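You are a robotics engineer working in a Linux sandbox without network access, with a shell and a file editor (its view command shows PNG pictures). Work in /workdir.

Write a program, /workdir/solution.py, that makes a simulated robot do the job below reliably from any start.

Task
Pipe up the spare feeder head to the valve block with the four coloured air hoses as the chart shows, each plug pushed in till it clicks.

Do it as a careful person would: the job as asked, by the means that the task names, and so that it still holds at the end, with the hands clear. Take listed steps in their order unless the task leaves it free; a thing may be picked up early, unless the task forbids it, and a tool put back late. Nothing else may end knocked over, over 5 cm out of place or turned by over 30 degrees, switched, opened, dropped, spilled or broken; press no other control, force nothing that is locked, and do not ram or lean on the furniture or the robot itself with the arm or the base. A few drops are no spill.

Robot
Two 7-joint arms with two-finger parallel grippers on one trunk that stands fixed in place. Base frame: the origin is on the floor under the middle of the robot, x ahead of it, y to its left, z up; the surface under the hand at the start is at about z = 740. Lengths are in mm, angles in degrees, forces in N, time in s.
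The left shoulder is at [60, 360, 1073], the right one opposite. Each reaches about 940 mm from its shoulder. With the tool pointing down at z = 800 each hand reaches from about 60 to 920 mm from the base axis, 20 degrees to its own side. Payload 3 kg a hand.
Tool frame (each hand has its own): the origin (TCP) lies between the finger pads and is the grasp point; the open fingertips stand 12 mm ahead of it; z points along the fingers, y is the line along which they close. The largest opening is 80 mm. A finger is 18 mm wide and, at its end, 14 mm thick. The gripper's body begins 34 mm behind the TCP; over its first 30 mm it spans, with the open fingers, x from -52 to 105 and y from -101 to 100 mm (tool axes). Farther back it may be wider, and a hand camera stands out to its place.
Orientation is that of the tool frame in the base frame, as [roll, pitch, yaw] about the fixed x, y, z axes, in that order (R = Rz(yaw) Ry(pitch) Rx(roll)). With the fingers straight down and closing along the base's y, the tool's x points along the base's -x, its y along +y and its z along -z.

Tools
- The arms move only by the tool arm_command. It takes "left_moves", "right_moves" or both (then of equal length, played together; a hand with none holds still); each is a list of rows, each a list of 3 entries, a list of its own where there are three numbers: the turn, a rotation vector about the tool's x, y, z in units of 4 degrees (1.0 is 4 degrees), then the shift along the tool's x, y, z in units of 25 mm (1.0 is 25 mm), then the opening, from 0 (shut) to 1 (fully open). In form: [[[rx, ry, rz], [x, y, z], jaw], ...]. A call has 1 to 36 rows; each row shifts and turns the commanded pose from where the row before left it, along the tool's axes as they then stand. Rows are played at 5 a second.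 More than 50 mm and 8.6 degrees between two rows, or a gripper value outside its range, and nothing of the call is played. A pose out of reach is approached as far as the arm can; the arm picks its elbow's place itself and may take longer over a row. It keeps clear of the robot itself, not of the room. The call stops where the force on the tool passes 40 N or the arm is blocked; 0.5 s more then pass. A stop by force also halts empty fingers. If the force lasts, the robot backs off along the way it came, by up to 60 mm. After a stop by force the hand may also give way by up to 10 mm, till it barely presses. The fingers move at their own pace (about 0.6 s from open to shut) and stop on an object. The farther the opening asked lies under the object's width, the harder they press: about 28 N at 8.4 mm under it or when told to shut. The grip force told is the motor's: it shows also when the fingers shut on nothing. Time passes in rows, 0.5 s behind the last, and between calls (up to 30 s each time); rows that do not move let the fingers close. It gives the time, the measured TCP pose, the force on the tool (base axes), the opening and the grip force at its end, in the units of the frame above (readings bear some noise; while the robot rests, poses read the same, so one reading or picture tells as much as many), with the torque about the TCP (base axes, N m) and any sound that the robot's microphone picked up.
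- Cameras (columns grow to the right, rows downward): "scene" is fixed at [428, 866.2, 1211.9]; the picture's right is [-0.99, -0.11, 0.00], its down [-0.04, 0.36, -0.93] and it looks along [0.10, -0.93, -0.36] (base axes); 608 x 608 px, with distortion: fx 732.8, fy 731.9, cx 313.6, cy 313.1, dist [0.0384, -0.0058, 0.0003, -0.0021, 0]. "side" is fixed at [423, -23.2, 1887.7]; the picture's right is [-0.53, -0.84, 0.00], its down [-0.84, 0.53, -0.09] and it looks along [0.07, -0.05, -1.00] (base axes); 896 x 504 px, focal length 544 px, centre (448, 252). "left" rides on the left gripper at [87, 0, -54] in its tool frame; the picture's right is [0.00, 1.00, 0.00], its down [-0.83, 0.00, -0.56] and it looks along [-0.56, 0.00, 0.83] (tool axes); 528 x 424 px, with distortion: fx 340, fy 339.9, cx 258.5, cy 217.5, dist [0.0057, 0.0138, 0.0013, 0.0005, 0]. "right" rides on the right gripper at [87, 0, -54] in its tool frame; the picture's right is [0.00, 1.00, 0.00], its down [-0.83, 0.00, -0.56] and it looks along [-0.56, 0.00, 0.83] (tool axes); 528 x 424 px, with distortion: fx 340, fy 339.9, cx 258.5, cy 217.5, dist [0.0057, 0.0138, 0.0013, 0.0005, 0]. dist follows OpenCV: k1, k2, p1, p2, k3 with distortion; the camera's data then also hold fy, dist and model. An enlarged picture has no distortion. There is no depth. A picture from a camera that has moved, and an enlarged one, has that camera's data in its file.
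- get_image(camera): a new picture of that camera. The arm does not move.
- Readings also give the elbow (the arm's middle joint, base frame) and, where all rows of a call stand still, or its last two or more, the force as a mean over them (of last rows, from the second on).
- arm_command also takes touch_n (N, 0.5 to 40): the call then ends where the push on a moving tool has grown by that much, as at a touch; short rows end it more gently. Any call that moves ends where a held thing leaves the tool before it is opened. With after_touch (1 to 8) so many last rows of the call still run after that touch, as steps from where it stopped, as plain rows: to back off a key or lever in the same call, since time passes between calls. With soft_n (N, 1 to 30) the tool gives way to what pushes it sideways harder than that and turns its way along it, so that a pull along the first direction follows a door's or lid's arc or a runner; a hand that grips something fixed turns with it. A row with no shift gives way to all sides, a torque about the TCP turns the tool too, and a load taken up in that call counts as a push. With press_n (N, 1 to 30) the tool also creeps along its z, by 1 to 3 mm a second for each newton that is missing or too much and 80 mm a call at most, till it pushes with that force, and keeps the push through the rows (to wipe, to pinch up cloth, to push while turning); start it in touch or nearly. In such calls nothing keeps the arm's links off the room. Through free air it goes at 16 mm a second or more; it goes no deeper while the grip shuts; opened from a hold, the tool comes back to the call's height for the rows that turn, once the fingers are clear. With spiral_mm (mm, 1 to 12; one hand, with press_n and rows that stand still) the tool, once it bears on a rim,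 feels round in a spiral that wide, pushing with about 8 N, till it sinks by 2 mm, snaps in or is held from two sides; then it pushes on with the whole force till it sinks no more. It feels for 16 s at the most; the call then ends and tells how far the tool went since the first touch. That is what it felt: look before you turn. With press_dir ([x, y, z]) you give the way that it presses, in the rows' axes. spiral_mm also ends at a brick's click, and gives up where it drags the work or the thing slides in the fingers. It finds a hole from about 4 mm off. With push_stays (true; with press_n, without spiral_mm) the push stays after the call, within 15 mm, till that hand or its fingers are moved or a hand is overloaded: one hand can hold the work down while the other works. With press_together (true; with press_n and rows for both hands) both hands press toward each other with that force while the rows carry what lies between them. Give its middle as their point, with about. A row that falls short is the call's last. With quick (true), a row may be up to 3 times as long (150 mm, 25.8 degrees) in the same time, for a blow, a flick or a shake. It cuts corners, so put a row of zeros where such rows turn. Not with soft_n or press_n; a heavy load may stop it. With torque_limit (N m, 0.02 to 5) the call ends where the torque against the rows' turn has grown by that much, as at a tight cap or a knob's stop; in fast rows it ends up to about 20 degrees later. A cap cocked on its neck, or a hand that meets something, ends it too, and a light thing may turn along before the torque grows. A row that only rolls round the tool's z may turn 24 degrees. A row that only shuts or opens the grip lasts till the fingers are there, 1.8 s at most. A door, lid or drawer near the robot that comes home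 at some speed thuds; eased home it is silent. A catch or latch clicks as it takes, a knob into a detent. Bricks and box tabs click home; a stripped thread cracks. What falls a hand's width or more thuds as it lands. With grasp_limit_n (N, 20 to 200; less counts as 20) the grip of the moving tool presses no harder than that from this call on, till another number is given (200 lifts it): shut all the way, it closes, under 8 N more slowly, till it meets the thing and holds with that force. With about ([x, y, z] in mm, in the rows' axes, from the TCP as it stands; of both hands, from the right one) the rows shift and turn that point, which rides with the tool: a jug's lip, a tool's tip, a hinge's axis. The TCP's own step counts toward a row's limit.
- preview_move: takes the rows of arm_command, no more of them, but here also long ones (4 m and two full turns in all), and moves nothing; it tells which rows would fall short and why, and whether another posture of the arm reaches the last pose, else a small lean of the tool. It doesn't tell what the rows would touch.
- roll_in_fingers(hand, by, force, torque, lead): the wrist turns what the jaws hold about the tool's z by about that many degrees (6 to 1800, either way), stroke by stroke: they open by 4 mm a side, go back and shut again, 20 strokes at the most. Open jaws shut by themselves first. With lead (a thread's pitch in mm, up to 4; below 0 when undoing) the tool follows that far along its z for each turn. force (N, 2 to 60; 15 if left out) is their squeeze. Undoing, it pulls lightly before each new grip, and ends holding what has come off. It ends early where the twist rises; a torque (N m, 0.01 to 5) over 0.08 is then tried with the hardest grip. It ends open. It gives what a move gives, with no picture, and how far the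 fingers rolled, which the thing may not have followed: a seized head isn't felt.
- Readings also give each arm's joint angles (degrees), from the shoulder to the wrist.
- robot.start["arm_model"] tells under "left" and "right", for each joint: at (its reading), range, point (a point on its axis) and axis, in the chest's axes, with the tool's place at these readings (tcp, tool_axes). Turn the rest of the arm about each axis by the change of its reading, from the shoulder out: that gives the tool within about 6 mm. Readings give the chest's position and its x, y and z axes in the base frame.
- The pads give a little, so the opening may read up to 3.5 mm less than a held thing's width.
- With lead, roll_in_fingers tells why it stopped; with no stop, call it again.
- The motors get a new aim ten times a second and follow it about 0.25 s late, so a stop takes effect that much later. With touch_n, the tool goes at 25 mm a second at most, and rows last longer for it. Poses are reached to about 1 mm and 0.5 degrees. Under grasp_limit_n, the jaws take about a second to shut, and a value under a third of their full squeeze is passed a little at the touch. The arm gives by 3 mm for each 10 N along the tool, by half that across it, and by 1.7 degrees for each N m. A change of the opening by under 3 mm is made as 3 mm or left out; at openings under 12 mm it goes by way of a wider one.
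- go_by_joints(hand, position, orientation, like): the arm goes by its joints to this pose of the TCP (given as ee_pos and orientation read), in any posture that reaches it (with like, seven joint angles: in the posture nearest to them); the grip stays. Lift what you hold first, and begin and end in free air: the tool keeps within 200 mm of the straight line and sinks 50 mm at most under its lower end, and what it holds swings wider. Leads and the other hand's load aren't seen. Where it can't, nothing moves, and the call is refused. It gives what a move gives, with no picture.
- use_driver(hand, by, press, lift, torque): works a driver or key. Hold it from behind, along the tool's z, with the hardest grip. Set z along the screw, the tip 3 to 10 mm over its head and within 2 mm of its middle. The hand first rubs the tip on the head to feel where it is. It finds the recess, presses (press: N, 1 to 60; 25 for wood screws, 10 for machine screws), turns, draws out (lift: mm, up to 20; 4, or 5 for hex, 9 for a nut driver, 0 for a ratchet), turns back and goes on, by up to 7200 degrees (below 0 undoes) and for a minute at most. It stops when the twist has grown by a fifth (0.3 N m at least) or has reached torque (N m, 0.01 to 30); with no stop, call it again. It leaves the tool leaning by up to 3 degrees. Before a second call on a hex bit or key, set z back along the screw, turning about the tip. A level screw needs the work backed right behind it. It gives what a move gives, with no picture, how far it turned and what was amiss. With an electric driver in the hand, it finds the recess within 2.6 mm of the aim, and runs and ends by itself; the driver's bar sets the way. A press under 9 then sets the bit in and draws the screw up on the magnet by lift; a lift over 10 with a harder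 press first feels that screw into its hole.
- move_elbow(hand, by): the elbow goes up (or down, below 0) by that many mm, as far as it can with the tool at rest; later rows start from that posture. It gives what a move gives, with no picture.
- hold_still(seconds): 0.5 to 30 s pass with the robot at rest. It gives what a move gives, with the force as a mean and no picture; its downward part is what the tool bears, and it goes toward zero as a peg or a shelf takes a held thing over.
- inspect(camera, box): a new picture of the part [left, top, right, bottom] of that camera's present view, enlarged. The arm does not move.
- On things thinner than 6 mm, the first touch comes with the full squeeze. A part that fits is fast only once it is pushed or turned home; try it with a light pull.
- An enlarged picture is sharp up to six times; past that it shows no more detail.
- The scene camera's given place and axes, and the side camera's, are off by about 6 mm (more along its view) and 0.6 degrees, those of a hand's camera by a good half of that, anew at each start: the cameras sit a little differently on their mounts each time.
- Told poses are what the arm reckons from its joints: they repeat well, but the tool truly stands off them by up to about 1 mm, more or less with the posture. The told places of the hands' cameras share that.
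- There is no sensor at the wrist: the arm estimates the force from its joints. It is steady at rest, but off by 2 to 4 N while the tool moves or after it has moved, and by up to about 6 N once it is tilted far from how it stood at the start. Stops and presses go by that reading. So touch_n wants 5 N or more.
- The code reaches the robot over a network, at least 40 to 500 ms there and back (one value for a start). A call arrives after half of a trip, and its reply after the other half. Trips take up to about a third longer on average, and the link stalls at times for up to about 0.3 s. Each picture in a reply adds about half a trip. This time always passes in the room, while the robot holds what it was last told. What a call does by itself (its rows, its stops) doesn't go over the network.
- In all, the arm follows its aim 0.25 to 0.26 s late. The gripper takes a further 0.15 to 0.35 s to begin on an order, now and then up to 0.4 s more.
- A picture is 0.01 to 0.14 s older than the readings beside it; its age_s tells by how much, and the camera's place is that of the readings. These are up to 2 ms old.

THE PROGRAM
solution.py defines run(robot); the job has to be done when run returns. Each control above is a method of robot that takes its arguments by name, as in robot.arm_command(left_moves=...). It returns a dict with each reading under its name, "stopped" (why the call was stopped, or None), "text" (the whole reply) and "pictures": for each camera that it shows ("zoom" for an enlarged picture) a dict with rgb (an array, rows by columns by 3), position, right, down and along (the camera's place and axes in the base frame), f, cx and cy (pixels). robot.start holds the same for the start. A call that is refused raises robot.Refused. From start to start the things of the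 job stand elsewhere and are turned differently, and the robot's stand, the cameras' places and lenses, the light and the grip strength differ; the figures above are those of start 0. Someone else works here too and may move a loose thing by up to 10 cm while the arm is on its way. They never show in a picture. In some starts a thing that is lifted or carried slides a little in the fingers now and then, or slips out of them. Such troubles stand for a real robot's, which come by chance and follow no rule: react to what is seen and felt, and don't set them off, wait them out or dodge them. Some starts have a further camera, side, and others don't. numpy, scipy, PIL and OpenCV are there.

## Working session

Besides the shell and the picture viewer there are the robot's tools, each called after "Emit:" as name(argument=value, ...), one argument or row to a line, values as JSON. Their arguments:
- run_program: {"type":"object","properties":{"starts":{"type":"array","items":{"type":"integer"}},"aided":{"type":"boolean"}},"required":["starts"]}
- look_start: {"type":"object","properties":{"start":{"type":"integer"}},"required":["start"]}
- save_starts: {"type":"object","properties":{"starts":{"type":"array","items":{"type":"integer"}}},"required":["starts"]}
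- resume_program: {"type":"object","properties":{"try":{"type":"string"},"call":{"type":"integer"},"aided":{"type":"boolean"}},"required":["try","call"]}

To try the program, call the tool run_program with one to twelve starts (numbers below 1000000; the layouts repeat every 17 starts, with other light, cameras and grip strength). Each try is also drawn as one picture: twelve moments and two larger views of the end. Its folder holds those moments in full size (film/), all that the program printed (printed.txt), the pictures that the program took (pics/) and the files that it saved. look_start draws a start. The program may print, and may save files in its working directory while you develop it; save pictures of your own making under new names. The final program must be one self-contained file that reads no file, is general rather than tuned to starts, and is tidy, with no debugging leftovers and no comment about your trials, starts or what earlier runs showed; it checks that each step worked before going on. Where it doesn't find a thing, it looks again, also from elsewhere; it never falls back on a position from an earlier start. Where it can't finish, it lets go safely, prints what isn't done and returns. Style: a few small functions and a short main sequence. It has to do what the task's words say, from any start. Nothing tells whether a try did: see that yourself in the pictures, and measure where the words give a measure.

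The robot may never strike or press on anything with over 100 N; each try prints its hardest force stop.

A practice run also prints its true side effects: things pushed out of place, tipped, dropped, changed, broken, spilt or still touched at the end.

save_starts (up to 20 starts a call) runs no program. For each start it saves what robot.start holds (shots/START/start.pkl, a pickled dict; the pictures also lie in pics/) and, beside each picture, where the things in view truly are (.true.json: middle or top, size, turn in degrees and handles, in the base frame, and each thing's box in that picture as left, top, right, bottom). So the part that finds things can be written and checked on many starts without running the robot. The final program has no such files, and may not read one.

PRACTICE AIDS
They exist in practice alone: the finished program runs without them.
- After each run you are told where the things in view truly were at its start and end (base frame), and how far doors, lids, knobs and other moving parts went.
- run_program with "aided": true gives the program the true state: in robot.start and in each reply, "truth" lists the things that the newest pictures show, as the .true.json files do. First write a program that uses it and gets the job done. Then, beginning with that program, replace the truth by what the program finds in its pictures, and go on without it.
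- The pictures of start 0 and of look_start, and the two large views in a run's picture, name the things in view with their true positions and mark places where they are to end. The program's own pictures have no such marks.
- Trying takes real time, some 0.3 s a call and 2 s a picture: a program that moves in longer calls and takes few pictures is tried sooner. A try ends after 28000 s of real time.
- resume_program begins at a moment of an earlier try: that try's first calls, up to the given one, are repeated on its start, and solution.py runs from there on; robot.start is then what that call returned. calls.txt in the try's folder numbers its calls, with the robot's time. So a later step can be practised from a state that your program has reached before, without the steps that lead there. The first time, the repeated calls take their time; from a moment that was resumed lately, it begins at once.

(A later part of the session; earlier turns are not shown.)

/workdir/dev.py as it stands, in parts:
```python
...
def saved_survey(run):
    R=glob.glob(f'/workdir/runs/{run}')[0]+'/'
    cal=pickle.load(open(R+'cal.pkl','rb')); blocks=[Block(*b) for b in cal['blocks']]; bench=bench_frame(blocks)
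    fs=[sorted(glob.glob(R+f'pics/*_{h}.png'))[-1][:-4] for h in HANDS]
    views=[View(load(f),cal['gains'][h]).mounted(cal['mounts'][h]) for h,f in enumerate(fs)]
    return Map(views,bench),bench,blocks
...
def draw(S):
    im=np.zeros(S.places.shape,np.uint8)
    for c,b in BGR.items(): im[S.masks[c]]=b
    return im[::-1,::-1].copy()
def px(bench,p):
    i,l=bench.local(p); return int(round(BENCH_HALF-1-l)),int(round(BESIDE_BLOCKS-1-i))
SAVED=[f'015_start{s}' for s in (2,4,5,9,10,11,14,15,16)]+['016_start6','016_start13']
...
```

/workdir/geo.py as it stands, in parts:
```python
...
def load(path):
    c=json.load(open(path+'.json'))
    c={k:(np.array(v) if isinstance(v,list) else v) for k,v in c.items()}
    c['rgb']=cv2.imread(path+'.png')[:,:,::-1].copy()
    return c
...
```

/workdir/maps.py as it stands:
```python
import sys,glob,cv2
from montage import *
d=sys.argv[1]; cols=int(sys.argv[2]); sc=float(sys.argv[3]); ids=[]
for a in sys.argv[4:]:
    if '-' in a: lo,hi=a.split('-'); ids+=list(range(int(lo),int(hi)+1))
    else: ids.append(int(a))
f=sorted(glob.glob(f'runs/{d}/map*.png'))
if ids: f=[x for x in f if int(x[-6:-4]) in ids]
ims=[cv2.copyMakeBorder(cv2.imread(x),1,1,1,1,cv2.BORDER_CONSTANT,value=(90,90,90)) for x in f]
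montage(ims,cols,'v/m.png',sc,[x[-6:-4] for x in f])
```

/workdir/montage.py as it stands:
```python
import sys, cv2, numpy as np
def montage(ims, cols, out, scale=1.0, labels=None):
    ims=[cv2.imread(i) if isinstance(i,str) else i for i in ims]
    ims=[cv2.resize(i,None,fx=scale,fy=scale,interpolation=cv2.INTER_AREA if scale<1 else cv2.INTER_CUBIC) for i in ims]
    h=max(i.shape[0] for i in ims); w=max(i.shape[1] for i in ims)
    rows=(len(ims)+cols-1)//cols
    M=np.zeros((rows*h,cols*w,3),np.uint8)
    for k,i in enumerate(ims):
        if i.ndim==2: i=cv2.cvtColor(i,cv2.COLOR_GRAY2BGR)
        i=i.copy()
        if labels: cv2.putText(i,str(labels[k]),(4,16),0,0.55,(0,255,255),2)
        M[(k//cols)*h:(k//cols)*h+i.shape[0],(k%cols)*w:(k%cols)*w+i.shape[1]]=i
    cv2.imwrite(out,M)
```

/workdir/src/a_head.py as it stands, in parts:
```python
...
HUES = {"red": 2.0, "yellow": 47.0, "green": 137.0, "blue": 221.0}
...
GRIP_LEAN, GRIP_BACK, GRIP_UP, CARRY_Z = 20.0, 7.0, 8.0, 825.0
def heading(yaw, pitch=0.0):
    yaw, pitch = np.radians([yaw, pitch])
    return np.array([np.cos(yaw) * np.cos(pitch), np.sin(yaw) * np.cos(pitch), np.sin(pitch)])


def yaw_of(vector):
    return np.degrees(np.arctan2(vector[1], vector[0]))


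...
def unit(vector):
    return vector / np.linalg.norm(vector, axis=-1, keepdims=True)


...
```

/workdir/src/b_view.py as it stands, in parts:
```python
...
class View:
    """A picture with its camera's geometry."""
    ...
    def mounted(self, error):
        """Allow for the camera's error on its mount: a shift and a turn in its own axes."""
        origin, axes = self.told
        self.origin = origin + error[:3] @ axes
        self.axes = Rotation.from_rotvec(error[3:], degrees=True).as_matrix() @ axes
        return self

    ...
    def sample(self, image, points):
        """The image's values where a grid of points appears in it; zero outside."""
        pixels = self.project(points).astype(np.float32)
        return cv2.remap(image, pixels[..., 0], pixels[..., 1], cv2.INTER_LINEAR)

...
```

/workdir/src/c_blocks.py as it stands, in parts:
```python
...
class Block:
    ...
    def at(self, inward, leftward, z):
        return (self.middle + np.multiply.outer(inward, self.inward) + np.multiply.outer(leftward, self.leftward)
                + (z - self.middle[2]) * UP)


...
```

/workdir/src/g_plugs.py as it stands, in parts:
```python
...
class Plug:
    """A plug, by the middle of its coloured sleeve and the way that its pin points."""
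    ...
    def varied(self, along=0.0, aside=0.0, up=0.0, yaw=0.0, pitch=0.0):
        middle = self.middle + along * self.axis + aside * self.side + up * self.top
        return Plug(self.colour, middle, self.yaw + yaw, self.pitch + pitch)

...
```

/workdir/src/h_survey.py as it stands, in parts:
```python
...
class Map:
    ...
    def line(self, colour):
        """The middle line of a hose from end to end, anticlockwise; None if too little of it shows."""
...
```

View /workdir/v/m.png

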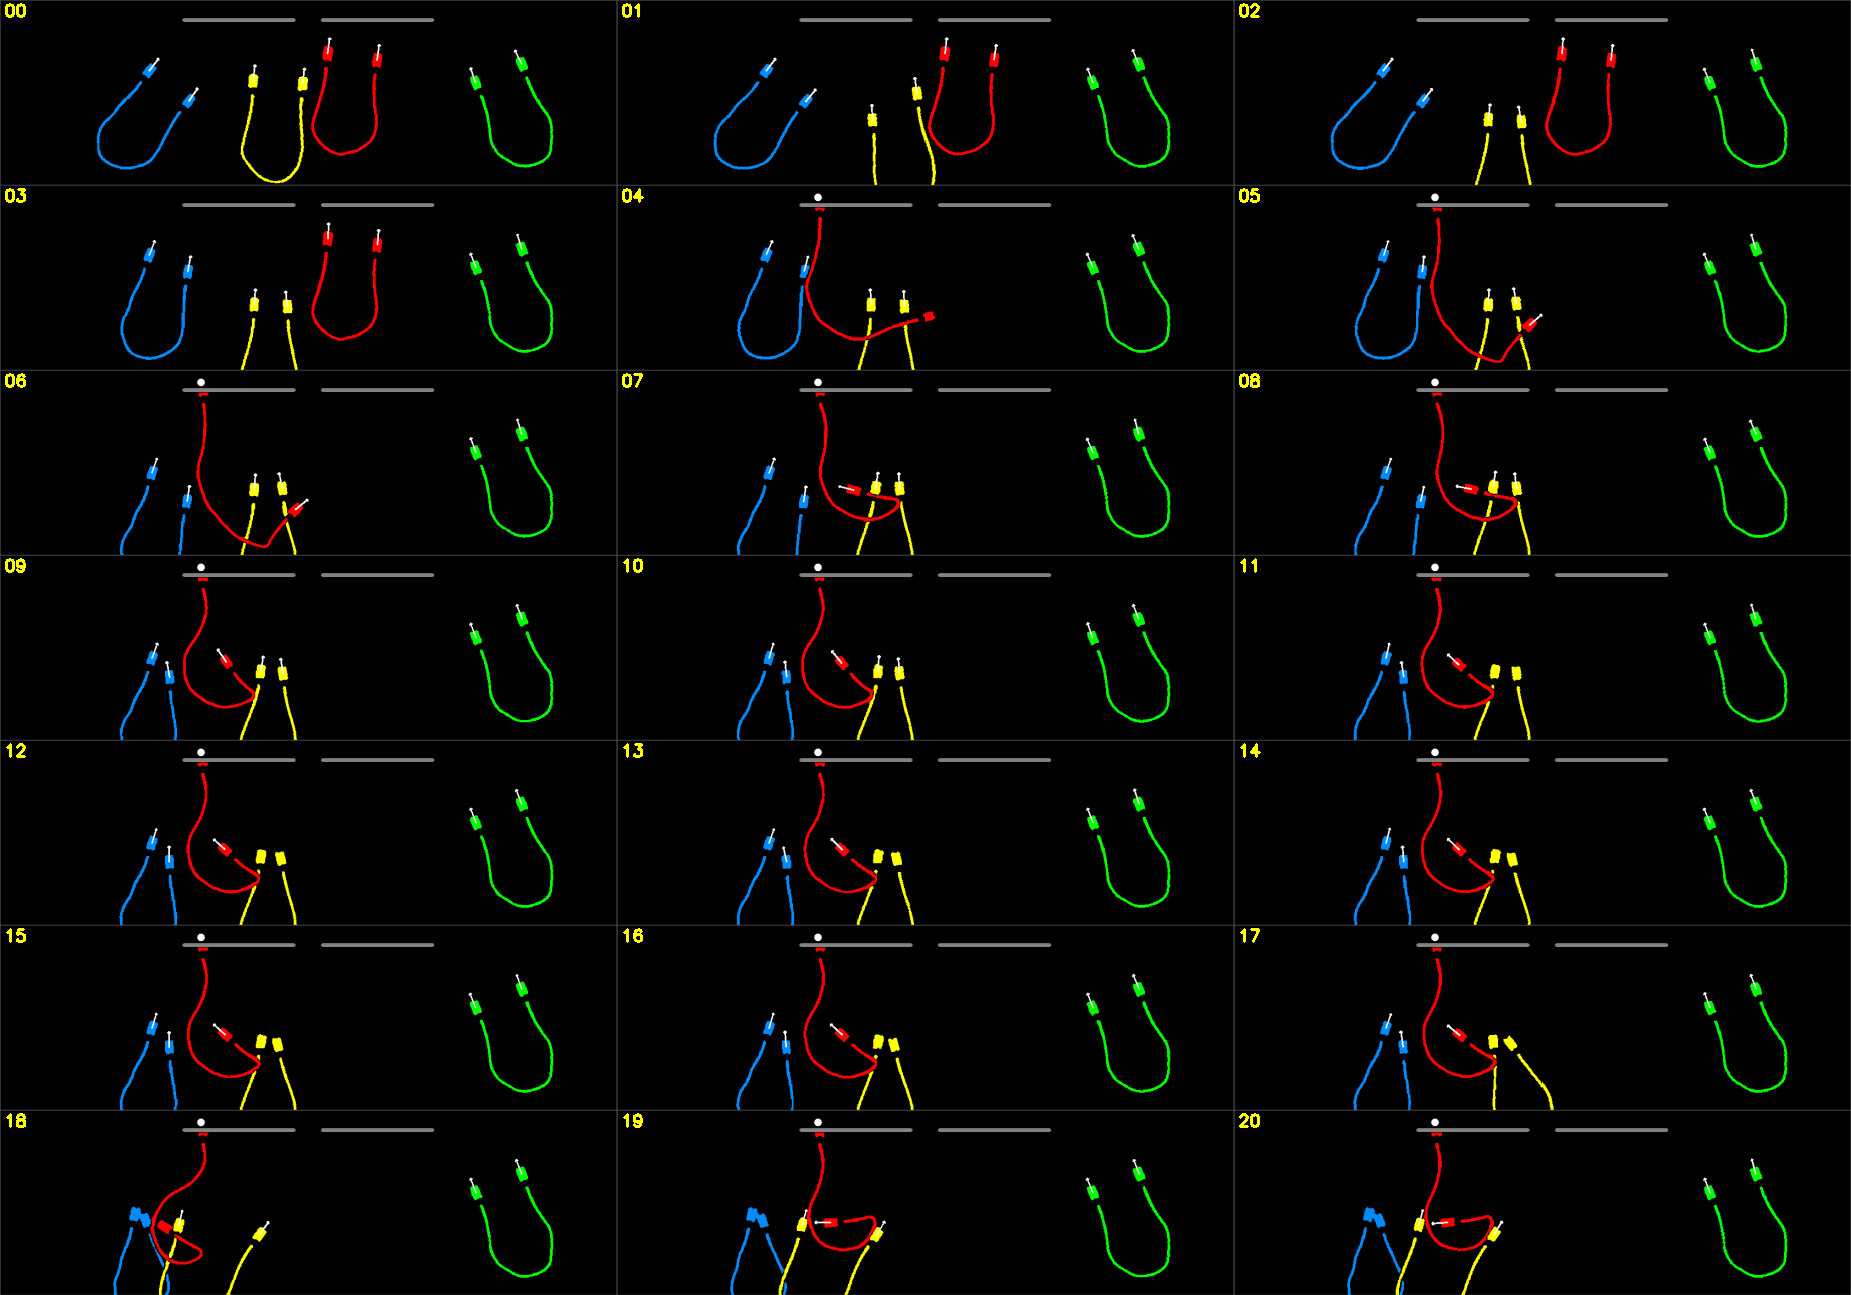

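```bash
cd /workdir && cat > t10.py <<'E'
from dev import *
ims=[];names=[]
for r in SAVED:
    M,bench,blocks=saved_survey(r); im=draw(M)
    for b in blocks: cv2.line(im,px(bench,b.at(4,100,790)),px(bench,b.at(4,-100,790)),(130,130,130),6)
    ims.append(cv2.copyMakeBorder(im,1,1,1,1,cv2.BORDER_CONSTANT,value=(90,90,90))); names.append(r[4:])
montage(ims,3,'v/m.png',0.55,names)
E
python3 t10.py; python3 maps.py 017_start2 3 0.55 0-11; cp v/m.png v/m2.png; python3 t10.py
```

```text
(no output)
```

View /workdir/v/m.png

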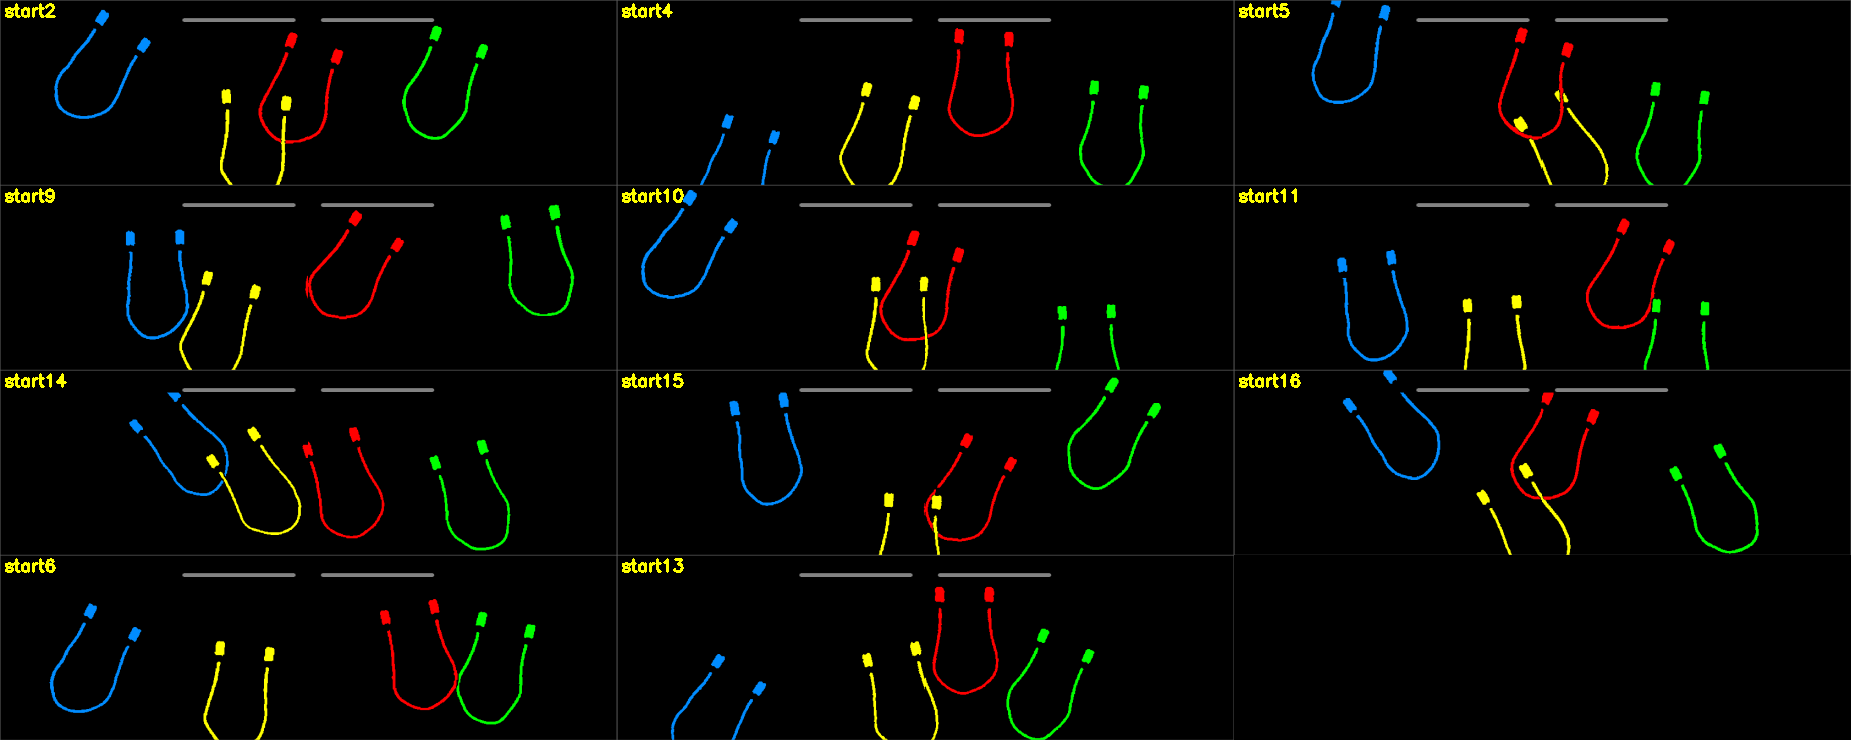

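View /workdir/v/m2.png

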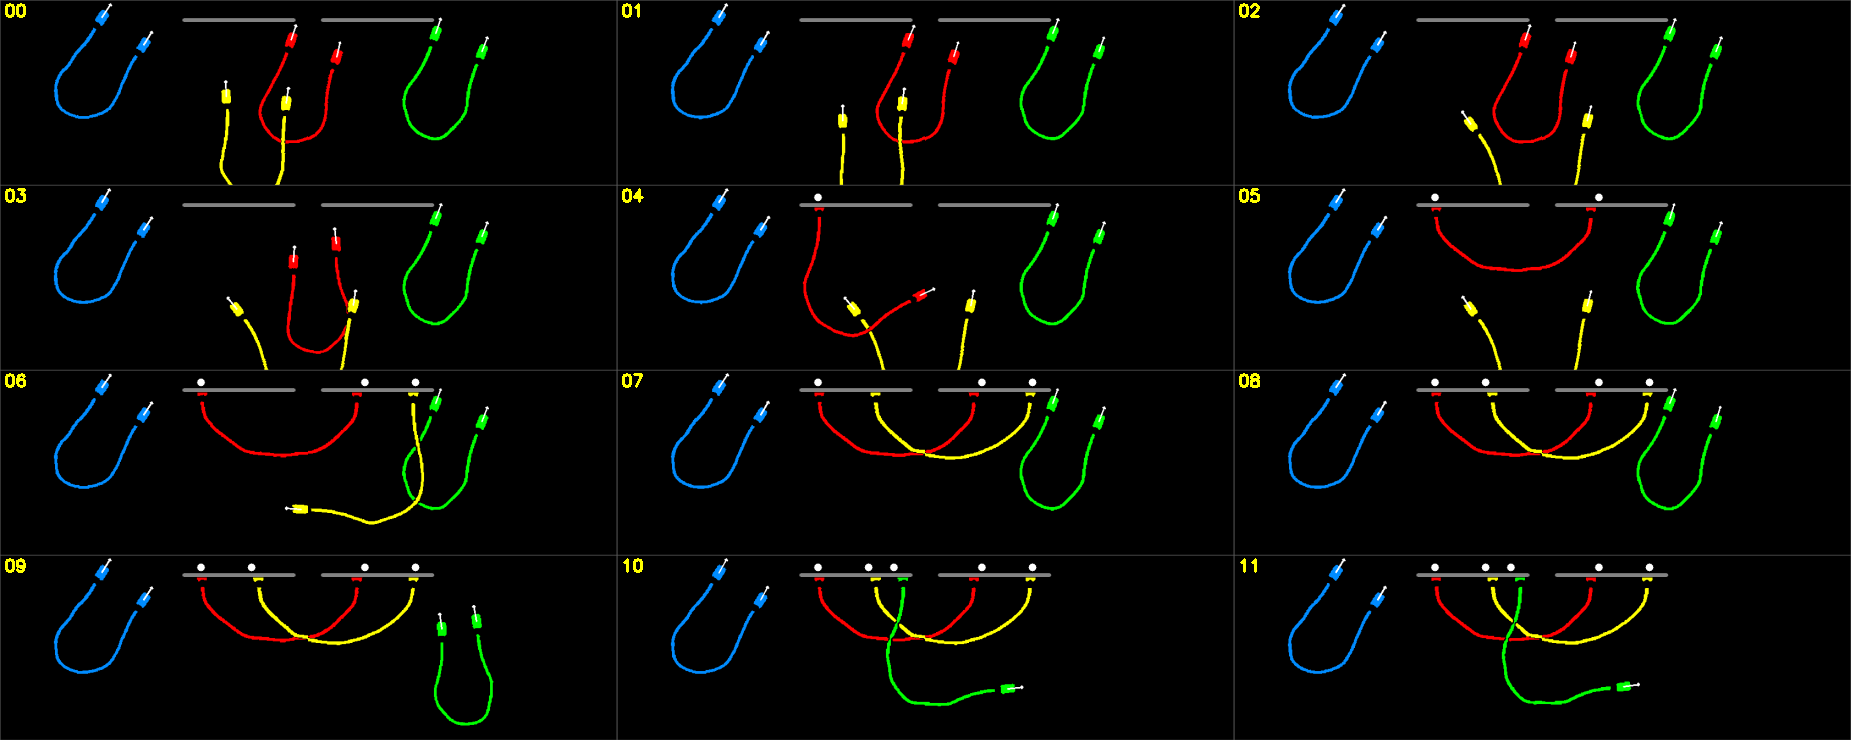

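```bash
cd /workdir && cat > classify.py <<'E'
# sort the pictures of a run by what they were for, using log.txt's order
import glob,re
def pictures(run):
    R=glob.glob(f'/workdir/runs/{run}')[0]+'/'
    f=sorted([x for x in glob.glob(R+'pics/*.png') if '/000_' not in x],key=lambda x:int(x.split('/')[-1].split('_')[0]))
    out=[];k=0;pend=[];ctx=''
    for l in open(R+'log.txt'):
        if l.startswith('#'):
            if ' get_image ' in l or ' inspect ' in l: pend.append(f[k][:-4]); k+=1
        elif l.startswith(('CONNECT','SHIFT')): ctx=l.split()[1]
        elif l.startswith('   held'): out.append(('held',ctx,pend[-2:],l)); pend=[]
        elif l.startswith('   lying'): out.append(('lying',ctx,pend[-4:],l)); pend=[]
        elif l.startswith('SURVEY'): out.append(('survey',int(l.split()[1]),pend[-4:],l)); pend=[]
    return out
E
cat > t11.py <<'E'
from dev import *
from classify import pictures
ims=[];names=[]
for r in ('017_start0','017_start2'):
    for kind,c,fs,l in pictures(r):
        if kind=='held':
            im=cv2.imread(fs[1]+'.png'); h,w=im.shape[:2]
            im=cv2.resize(im,(528,424),interpolation=cv2.INTER_AREA)[40:400,160:380]
            ims.append(im); names.append(fs[1].split('/')[-1][:-5]+' '+l.split('lean')[1].split()[0])
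print(len(ims),h,w)
montage(ims[:27],9,'v/a.png',0.9,names)
E
python3 t11.py
```

```text
26 425 528
```

View /workdir/v/a.png

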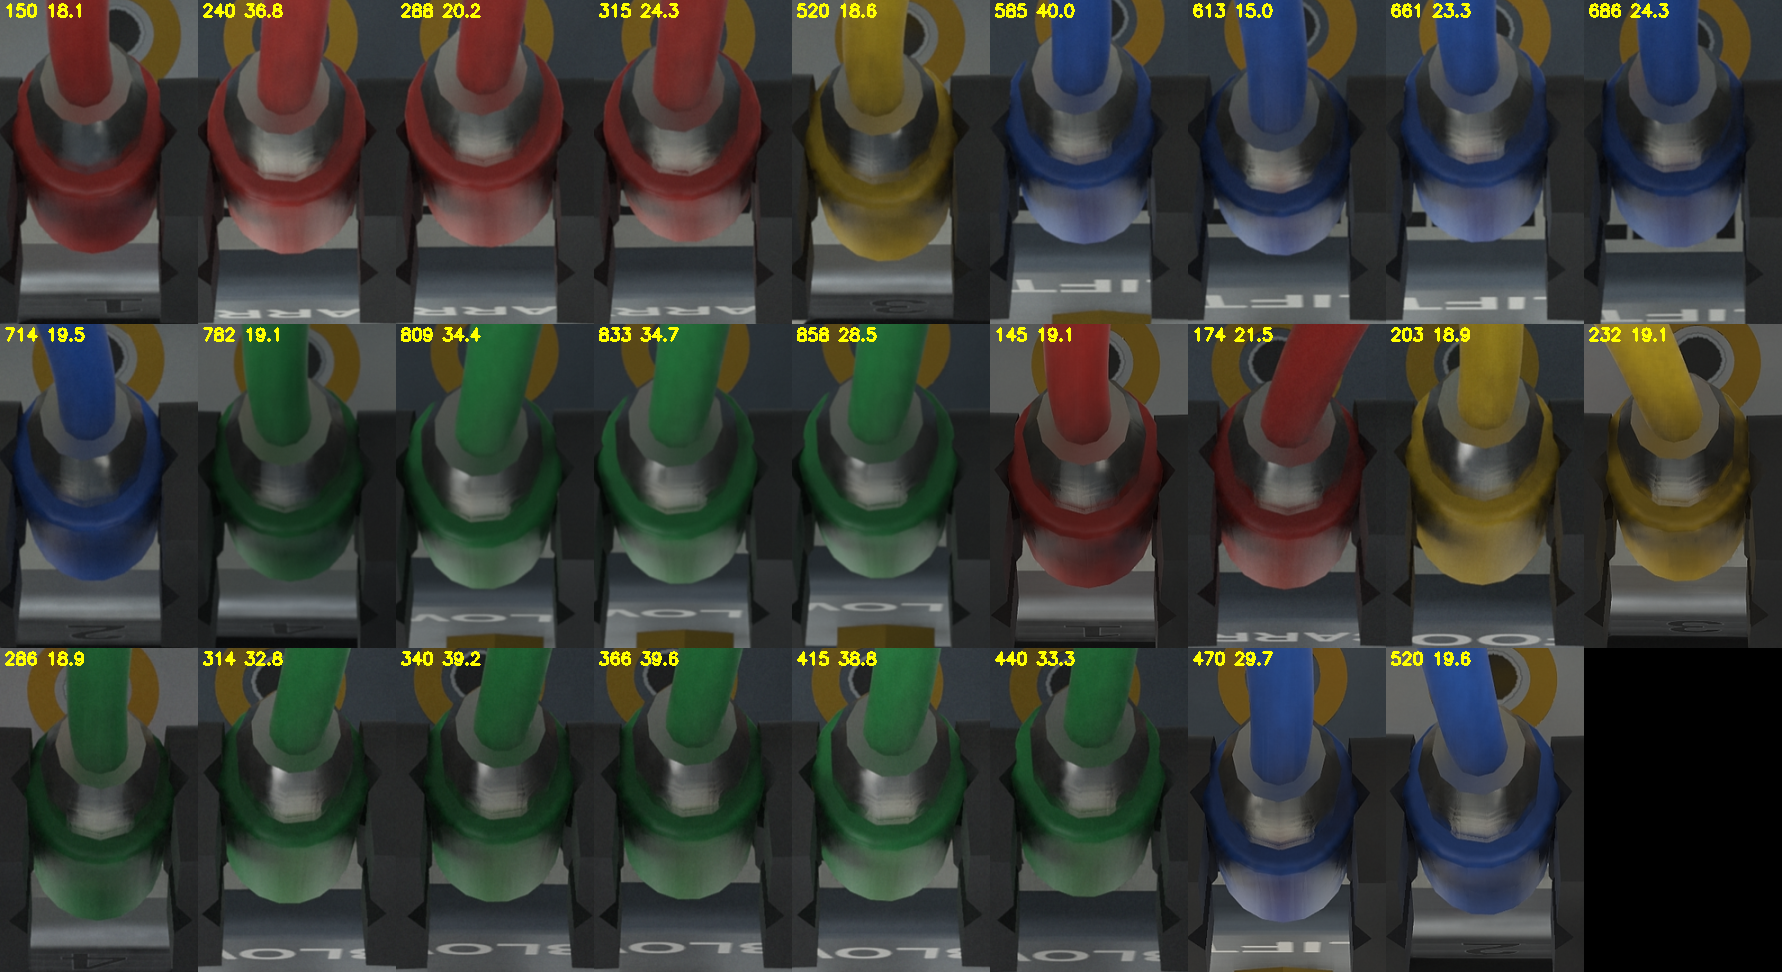

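```bash
cd /workdir && cat > t12.py <<'E'
from dev import *
from classify import pictures
P=pictures('017_start0')
fs=[p for p in P if p[0]=='survey' and p[1]==4][0][2]
print(fs)
ims=[cv2.resize(cv2.imread(f+'.png'),None,fx=1.7,fy=1.7,interpolation=cv2.INTER_CUBIC) for f in fs]
fs=[p for p in pictures('017_start2') if p[0]=='survey' and p[1]==11][0][2]
ims=ims[:2]+[cv2.resize(cv2.imread(f+'.png'),None,fx=1.7,fy=1.7,interpolation=cv2.INTER_CUBIC) for f in fs[2:]]
montage(ims,2,'v/a.png',1.0,['']*4)
E
python3 t12.py
```

```text
['/workdir/runs/017_start0/pics/160_left', '/workdir/runs/017_start0/pics/161_right', '/workdir/runs/017_start0/pics/162_zoom', '/workdir/runs/017_start0/pics/163_zoom']
```

View /workdir/v/a.png

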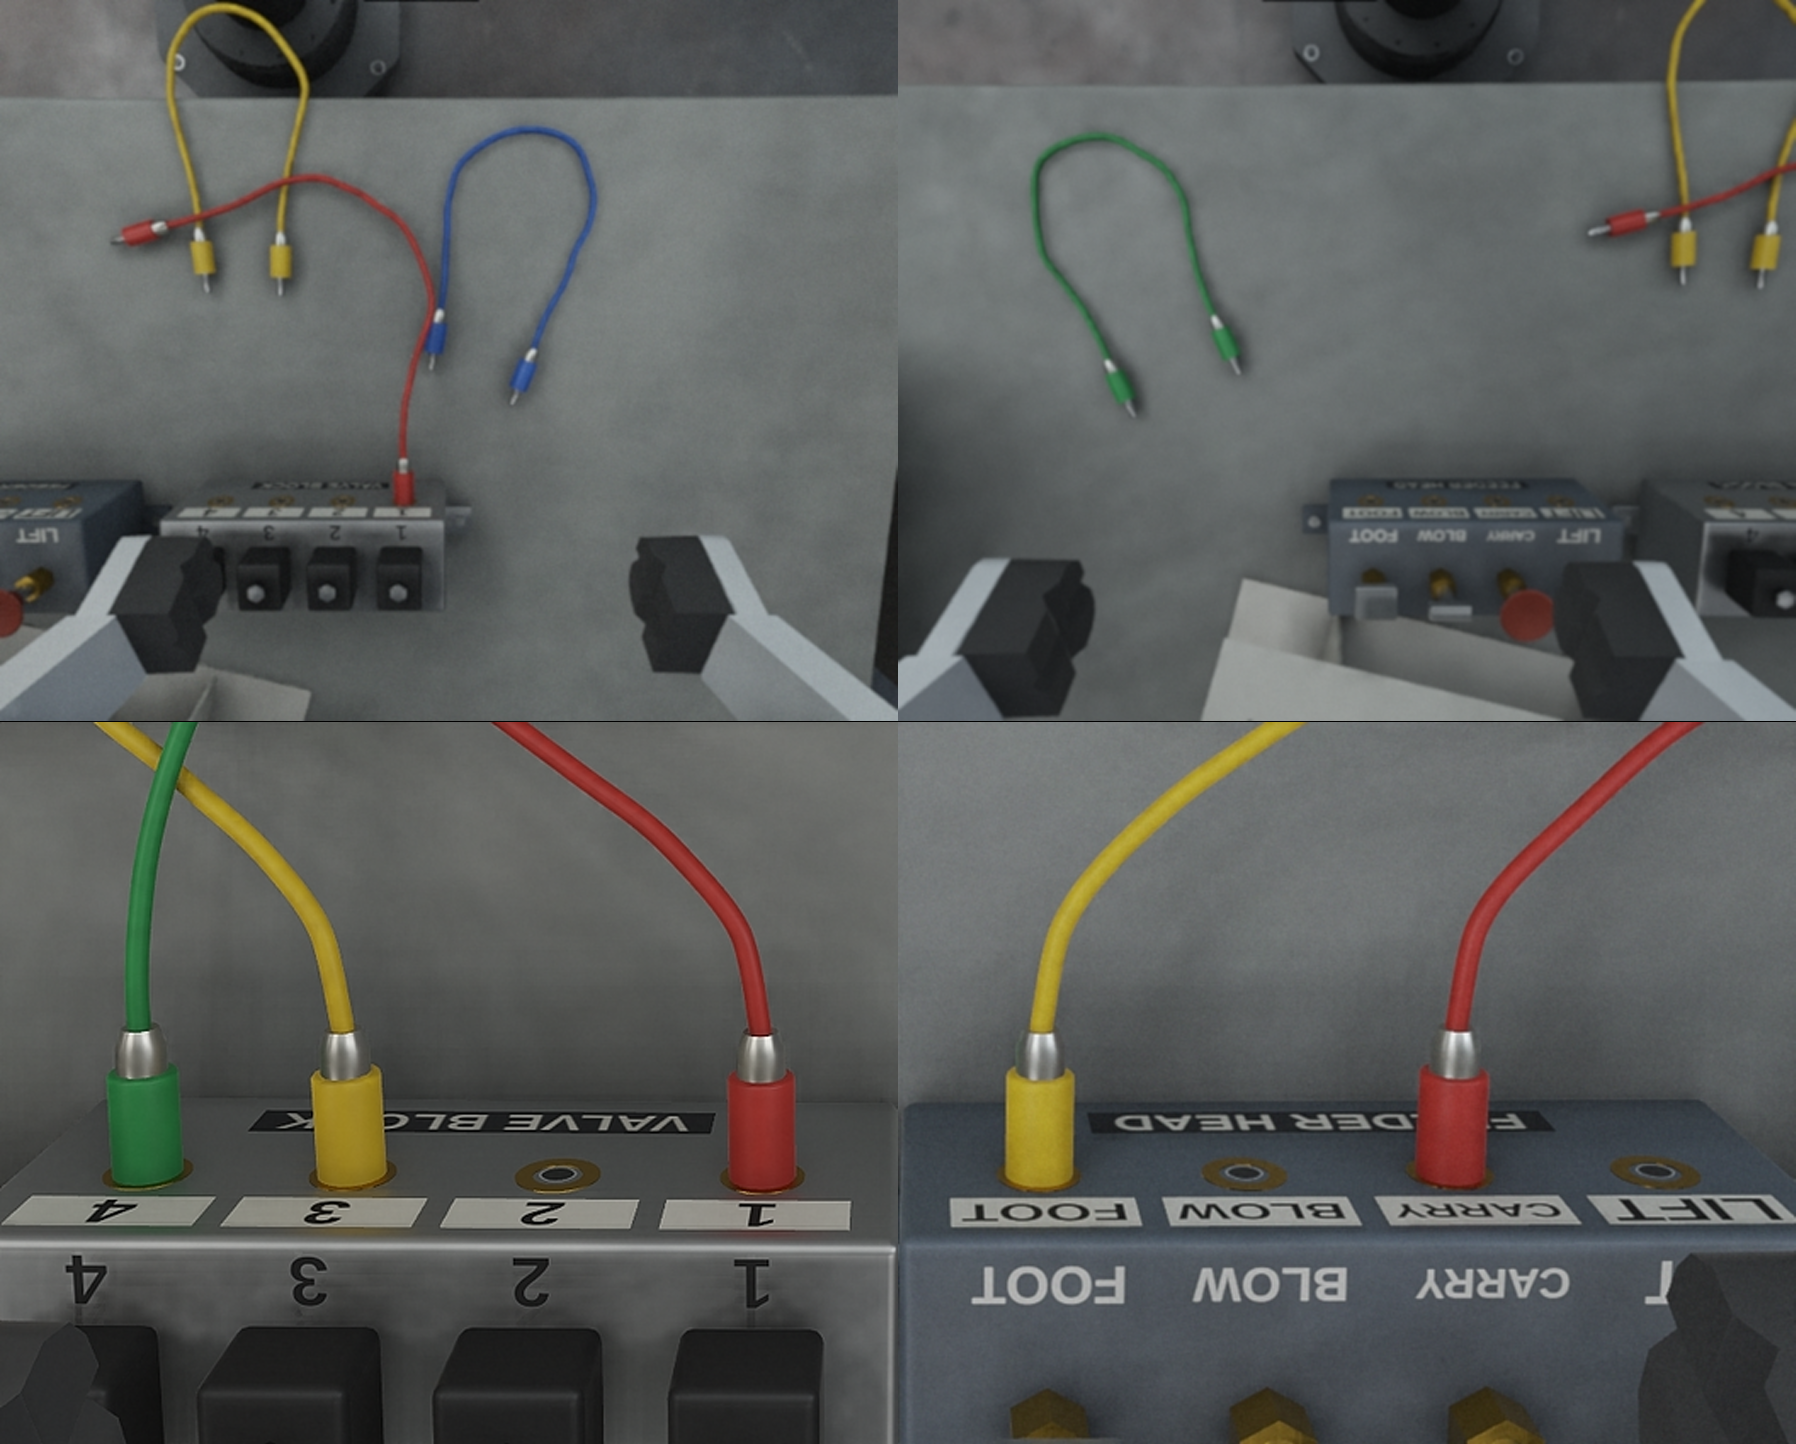

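```bash
cd /workdir && cat > t13.py <<'E'
from dev import *
from classify import pictures
def tool_pose(pic,hand):
    # tool pose from the told camera place
    right,down,along=[np.array(pic[k]) for k in ('right','down','along')]
    A=np.array([[0,1,0],[-0.83,0,-0.56],[-0.56,0,0.83]]); A=unit(A)
    R=np.array([right,down,along]).T@A
    return np.array(pic['position'])-R@np.array([87,0,-54.]),R
def held_set(runs):
    for r in runs:
        cal=pickle.load(open(glob.glob(f'runs/{r}')[0]+'/cal.pkl','rb'))
        for kind,c,fs,l in pictures(r):
            if kind=='held':
                h=0 if fs[0].endswith('left') else 1
                p,R=tool_pose(load(fs[0]),h)
                v=View(load(fs[1]),cal['gains'][h]).mounted(cal['mounts'][h])
                yaw=yaw_of(R[:,1])-90; lean=np.degrees(np.arctan2(-R[2,0],-R[2,2]))
                yield fs[1],v,Plug(c,p,yaw,lean-GRIP_LEAN).varied(GRIP_BACK,up=-GRIP_UP)
if __name__=='__main__':
    import matplotlib; matplotlib.use('Agg')
    ims=[]
    for f,v,g in held_set(['017_start0','017_start2']):
        rows=[]
        ups=np.arange(-10,10,0.05)
        for along,r in ((-22.5,4.3),(-12.1,5.5),(12.1,7.5)):
            arc=np.array([heading(a)[:2] for a in range(-50,51,5)])@np.array([g.top,g.side])
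            pts=lambda d:(g.middle+along*g.axis+(r+d)*arc)[None]+ups[:,None,None]*g.top
            d=np.linalg.norm(v.sample(v.rgb,pts(0.2))-v.sample(v.rgb,pts(-0.2)),axis=2)
            s=np.sqrt(d).mean(1)
            pk=[i for i in range(1,len(s)-1) if s[i]==s[max(i-12,0):i+13].max()]
            pk=sorted(pk,key=lambda i:-s[i])[:3]
            rows.append(' '.join(f'{ups[i]:5.1f}:{s[i]:3.1f}' for i in pk))
        print(f.split('/')[-1][:3],g.colour[0],' | '.join(rows))
E
sed -i 's/    import matplotlib.*//' t13.py; python3 t13.py
```

```text
150 r   9.6:7.2  -2.3:4.8   3.3:4.7 |   6.3:7.8   9.6:6.0   1.4:4.4 |   3.5:5.2   6.1:5.0  -0.6:4.6
240 r   9.7:8.6   3.9:6.8   6.0:5.6 |   6.4:8.2  -0.6:5.9   2.3:5.2 |   8.6:6.0   5.9:5.7  -0.4:5.5
288 r   9.3:7.5   2.7:6.1   2.0:5.2 |   6.0:7.4  -2.1:4.8  -1.3:4.7 |   8.7:5.4  -1.0:5.3   7.6:5.3
315 r   9.1:6.6   3.3:6.2   5.5:5.3 |   5.6:5.9  -1.0:5.4   1.6:5.1 |   5.6:5.8  -1.2:5.4   8.6:5.3
520 y   0.9:4.7   4.6:4.6  -1.0:4.5 |   7.4:7.7  -3.3:4.2   2.5:4.2 |   4.1:5.6   5.2:4.9   6.6:4.6
585 b   9.3:9.3   2.9:5.9   5.0:5.3 |   6.0:9.7   9.1:5.6   1.2:4.7 |   4.0:6.2  -1.1:5.1   9.2:4.9
613 b   5.3:7.4   7.4:6.4   2.1:4.9 |   6.9:10.5   3.7:5.8   1.4:5.7 |   5.6:5.9   0.4:5.8   9.1:4.9
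661 b   9.2:8.0   2.9:6.5   5.0:5.4 |   5.8:8.4  -1.2:5.3   1.1:4.9 |  -1.2:6.2   5.6:5.9   9.0:5.4
686 b   9.5:7.6   3.2:6.2   5.2:5.2 |   6.0:6.5  -0.8:5.0   1.4:4.7 |  -0.7:6.8   8.6:6.0   6.3:5.7
714 b   6.2:4.6   4.2:4.5  -1.4:4.4 |   6.7:6.9   9.8:6.2   2.4:4.3 |   3.8:5.6   6.4:4.6  -0.6:4.6
782 g   8.7:5.5   3.4:3.9   5.5:3.4 |   8.9:6.1   5.5:4.5   7.7:4.1 |   4.0:5.5   5.9:4.8  -0.8:3.6
809 g   9.3:6.4   6.4:5.3   4.5:5.1 |   6.3:5.3   9.4:4.8   1.1:4.6 |   4.4:5.1   5.6:4.9   9.0:4.8
833 g   8.9:7.0   3.6:5.4   5.7:5.2 |   5.9:6.2   9.8:5.7   8.8:5.2 |   3.7:5.3   5.0:4.9  -0.0:4.9
858 g   8.6:6.7   3.6:5.1   5.5:5.1 |   9.6:5.6   5.5:5.4   8.4:5.1 |   4.9:5.2   3.2:5.0   9.1:4.7
145 r   4.4:5.5   6.6:4.7   0.7:4.6 |   7.0:7.4   9.5:5.6   0.1:4.5 |   0.7:5.7   4.1:5.1   6.2:4.8
174 r   4.9:5.0   7.3:4.8  -0.1:4.5 |   7.3:5.0  -3.2:4.9   3.4:4.8 |   8.7:5.5   5.7:5.2  -7.5:5.2
203 y   6.1:4.4   3.7:4.3  -0.0:4.3 |  -4.9:5.5   7.0:5.2   2.1:4.4 |   6.1:6.1   8.7:5.8   0.1:5.4
232 y   9.5:7.3   3.7:5.4   5.6:4.5 |   6.4:7.4   9.1:5.9  -0.5:4.6 |   0.1:6.3   3.5:5.2   5.7:4.8
286 g   4.8:4.9  -0.3:4.3   7.0:4.0 |   1.0:4.7   8.6:4.4   3.1:4.0 |   3.9:5.1  -7.8:4.9  -8.7:4.1
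314 g   4.3:5.3   6.3:5.0   0.3:4.8 |  -4.6:6.2   0.0:5.1   2.4:4.7 |   5.0:5.6  -8.8:5.3  -5.9:4.8
340 g   9.8:4.7   5.7:4.6   3.5:4.5 |  -5.3:5.1   6.4:4.5  -0.5:4.4 |   4.2:5.8   8.7:4.9  -9.6:4.6
366 g   3.4:4.9   9.7:4.8   5.5:4.7 |  -5.5:5.0   1.6:4.5  -0.9:4.5 |   4.1:5.5   8.9:4.9  -9.8:4.8
415 g   4.4:5.5   6.6:5.2   0.8:4.8 |  -4.1:5.3  -0.4:5.3   2.6:5.1 |   4.8:5.7  -8.5:5.3  -5.6:4.8
440 g   3.3:4.8   9.5:4.6   5.4:4.5 |  -5.6:4.9  -1.1:4.6   1.4:4.5 |   4.5:5.5   5.4:4.9   8.5:4.6
470 b   4.6:6.6   5.3:6.5   7.4:5.6 |   7.8:9.1   1.8:5.7   1.0:5.6 |   2.0:6.7   5.5:5.3   8.8:5.2
520 b   5.0:6.0   6.9:4.7  -0.3:4.2 |   7.5:6.6   9.2:5.9   0.8:5.5 |   3.7:5.4   1.4:5.1   4.9:4.9
```

```bash
cd /workdir && cat > t14.py <<'E'
from t13 import *
def tint(v,c):
    u=np.cos(np.radians(HUES[c]-np.array([0,120,240]))); rgb=cv2.GaussianBlur(v.rgb,(0,0),1.0)
    return ((rgb@u)/(rgb.sum(2)+30)).astype(np.float32)
ims=[]
for f,v,g in held_set(['017_start0','017_start2']):
    rows=[]; T=tint(v,g.colour)
    ims.append(cv2.cvtColor(np.clip(T[40:400,160:380]*600+40,0,255).astype(np.uint8),cv2.COLOR_GRAY2BGR))
    ups=np.arange(-8,8,0.05)
    for along,r,sg in ((-23,2.6,-1),(-12.1,5.5,1),(12.1,7.5,-1)):
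        arc=np.array([heading(a)[:2] for a in range(-50,51,5)])@np.array([g.top,g.side])
        pts=lambda d:(g.middle+along*g.axis+(r+d)*arc)[None]+ups[:,None,None]*g.top
        d=sg*(v.sample(T,pts(0.3))-v.sample(T,pts(-0.3)))
        s=d.mean(1)
        pk=[i for i in range(1,len(s)-1) if s[i]==s[max(i-12,0):i+13].max()]
        pk=sorted(pk,key=lambda i:-s[i])[:3]
        rows.append(' '.join(f'{ups[i]:5.1f}:{100*s[i]:2.0f}' for i in pk).ljust(26))
    print(f.split('/')[-1][:3],g.colour[0],' | '.join(rows))
montage(ims,9,'v/a.png',0.9,['']*30)
E
python3 t14.py
```

```text
150 r   1.0:10  -0.5: 8   6.4: 7 |  -0.8:12   4.8: 3   1.2: 1 |  -0.7:13  -6.2: 5  -4.6: 3
240 r   1.8:11   0.3: 7  -7.9: 1 |  -0.0:14   5.1: 1   1.7: 1 |  -5.7: 9  -0.4: 8  -3.8: 2
288 r   0.2:13   6.9:10  -1.3: 8 |  -1.4:13   4.6: 1   0.4: 1 |  -1.1: 8  -7.3: 7  -5.5: 3
315 r   7.4:13   1.4:11   0.1: 5 |  -0.7:12   1.0: 1   4.1: 1 |  -6.5: 8  -1.8: 6   5.6: 0
520 y   2.4:11   0.8: 4   7.6: 4 |   0.8:10  -0.7: 7   5.6: 2 |   0.7:11  -4.7: 4   4.5: 0
585 b   6.9:11  -1.1: 8   0.5: 7 |  -1.2:12  -2.8: 4   4.2: 1 |   5.9: 8  -7.1: 6  -1.0: 3
613 b   3.7: 8   2.3: 6   0.5: 3 |   1.5:14  -0.0: 3   5.4: 1 |   7.3: 8  -4.3: 7   0.2: 2
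661 b   6.9:10  -1.5: 8   0.6: 6 |  -1.2:14   4.0: 1   6.7: 1 |   7.3: 8  -7.3: 6  -1.5: 4
686 b   7.2:11  -0.8:10   1.1: 7 |  -0.8:13   4.0: 2   7.0: 1 |  -1.4: 6  -6.9: 6   4.5: 1
714 b   0.4:11   2.0: 7  -1.6: 5 |   0.3: 9   5.2: 1   2.1: 1 |  -0.2:11  -4.2: 4   3.1: 0
782 g   7.4: 8   1.2: 2   0.1: 2 |   0.7: 6  -1.7: 3   4.3: 0 |  -4.7: 4   0.1: 4  -2.4: 1
809 g   2.4: 6  -1.1: 3  -4.2: 1 |   1.7: 6  -0.5: 4   5.7:-0 |  -3.4: 6   1.2: 2   5.6: 1
833 g   7.5:11   1.5: 6  -2.4: 3 |   0.4: 7  -1.3: 4   5.1: 0 |  -4.4: 8   0.5: 2   5.1: 1
858 g   7.3:10   1.3: 5  -3.4: 3 |   0.1: 6  -1.5: 4   4.6: 0 |  -4.8: 6   0.2: 2   4.7: 1
145 r   2.4:11   0.3: 8  -6.7: 4 |   0.7:14   5.5: 3   2.5: 2 |   0.7:16  -4.1: 9  -5.4: 1
174 r   3.0:11   1.8: 6   0.0: 4 |   1.2:12   2.7: 1   5.8: 0 |  -4.6: 9   0.6: 9  -5.8: 3
203 y   1.4:11  -2.3: 4   7.1: 3 |  -0.2:11   1.5: 0   5.2: 0 |   0.2: 9  -6.1: 4  -5.2: 4
232 y   7.8:10   1.8:10  -0.1: 7 |   0.0:10   4.7: 2   1.7: 0 |   0.1:16  -5.2: 6   1.6: 1
286 g  -7.5: 4   2.6: 4   0.8: 4 |   1.0: 9  -0.8: 3   5.6: 1 |  -4.8: 6   1.0: 6  -6.2: 1
314 g   1.9: 8   0.7: 4  -1.1: 3 |   0.3: 9  -1.3: 4   5.2: 0 |  -5.8: 7   0.3: 2   7.9: 1
340 g   7.6: 9   1.0: 8  -2.2: 4 |  -0.4: 9  -2.1: 4   4.6: 0 |  -6.7: 6  -0.3: 3   7.2: 1
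366 g   7.5: 9   0.9: 7  -2.5: 4 |  -0.6: 9  -2.3: 4   4.6: 0 |  -7.0: 6  -0.5: 3   7.2: 1
415 g   2.2: 6   0.8: 3  -1.1: 3 |   0.5: 9   5.3:-0  -5.5:-1 |  -5.7: 7   0.0: 2   7.8: 1
440 g   7.2:10   0.8: 7  -2.2: 4 |  -0.9: 9   4.0: 0   7.8:-0 |  -7.2: 7  -1.0: 3   7.7: 1
470 b   3.4: 9   2.0: 7   5.0: 1 |   1.7:14   3.3: 2   6.4: 1 |  -2.9: 9   6.4: 8   1.9: 2
520 b   1.1:10   3.1: 5  -3.3: 2 |   1.3:12   6.2: 2   3.1: 2 |   1.4:10  -3.4: 7  -4.7: 1
```

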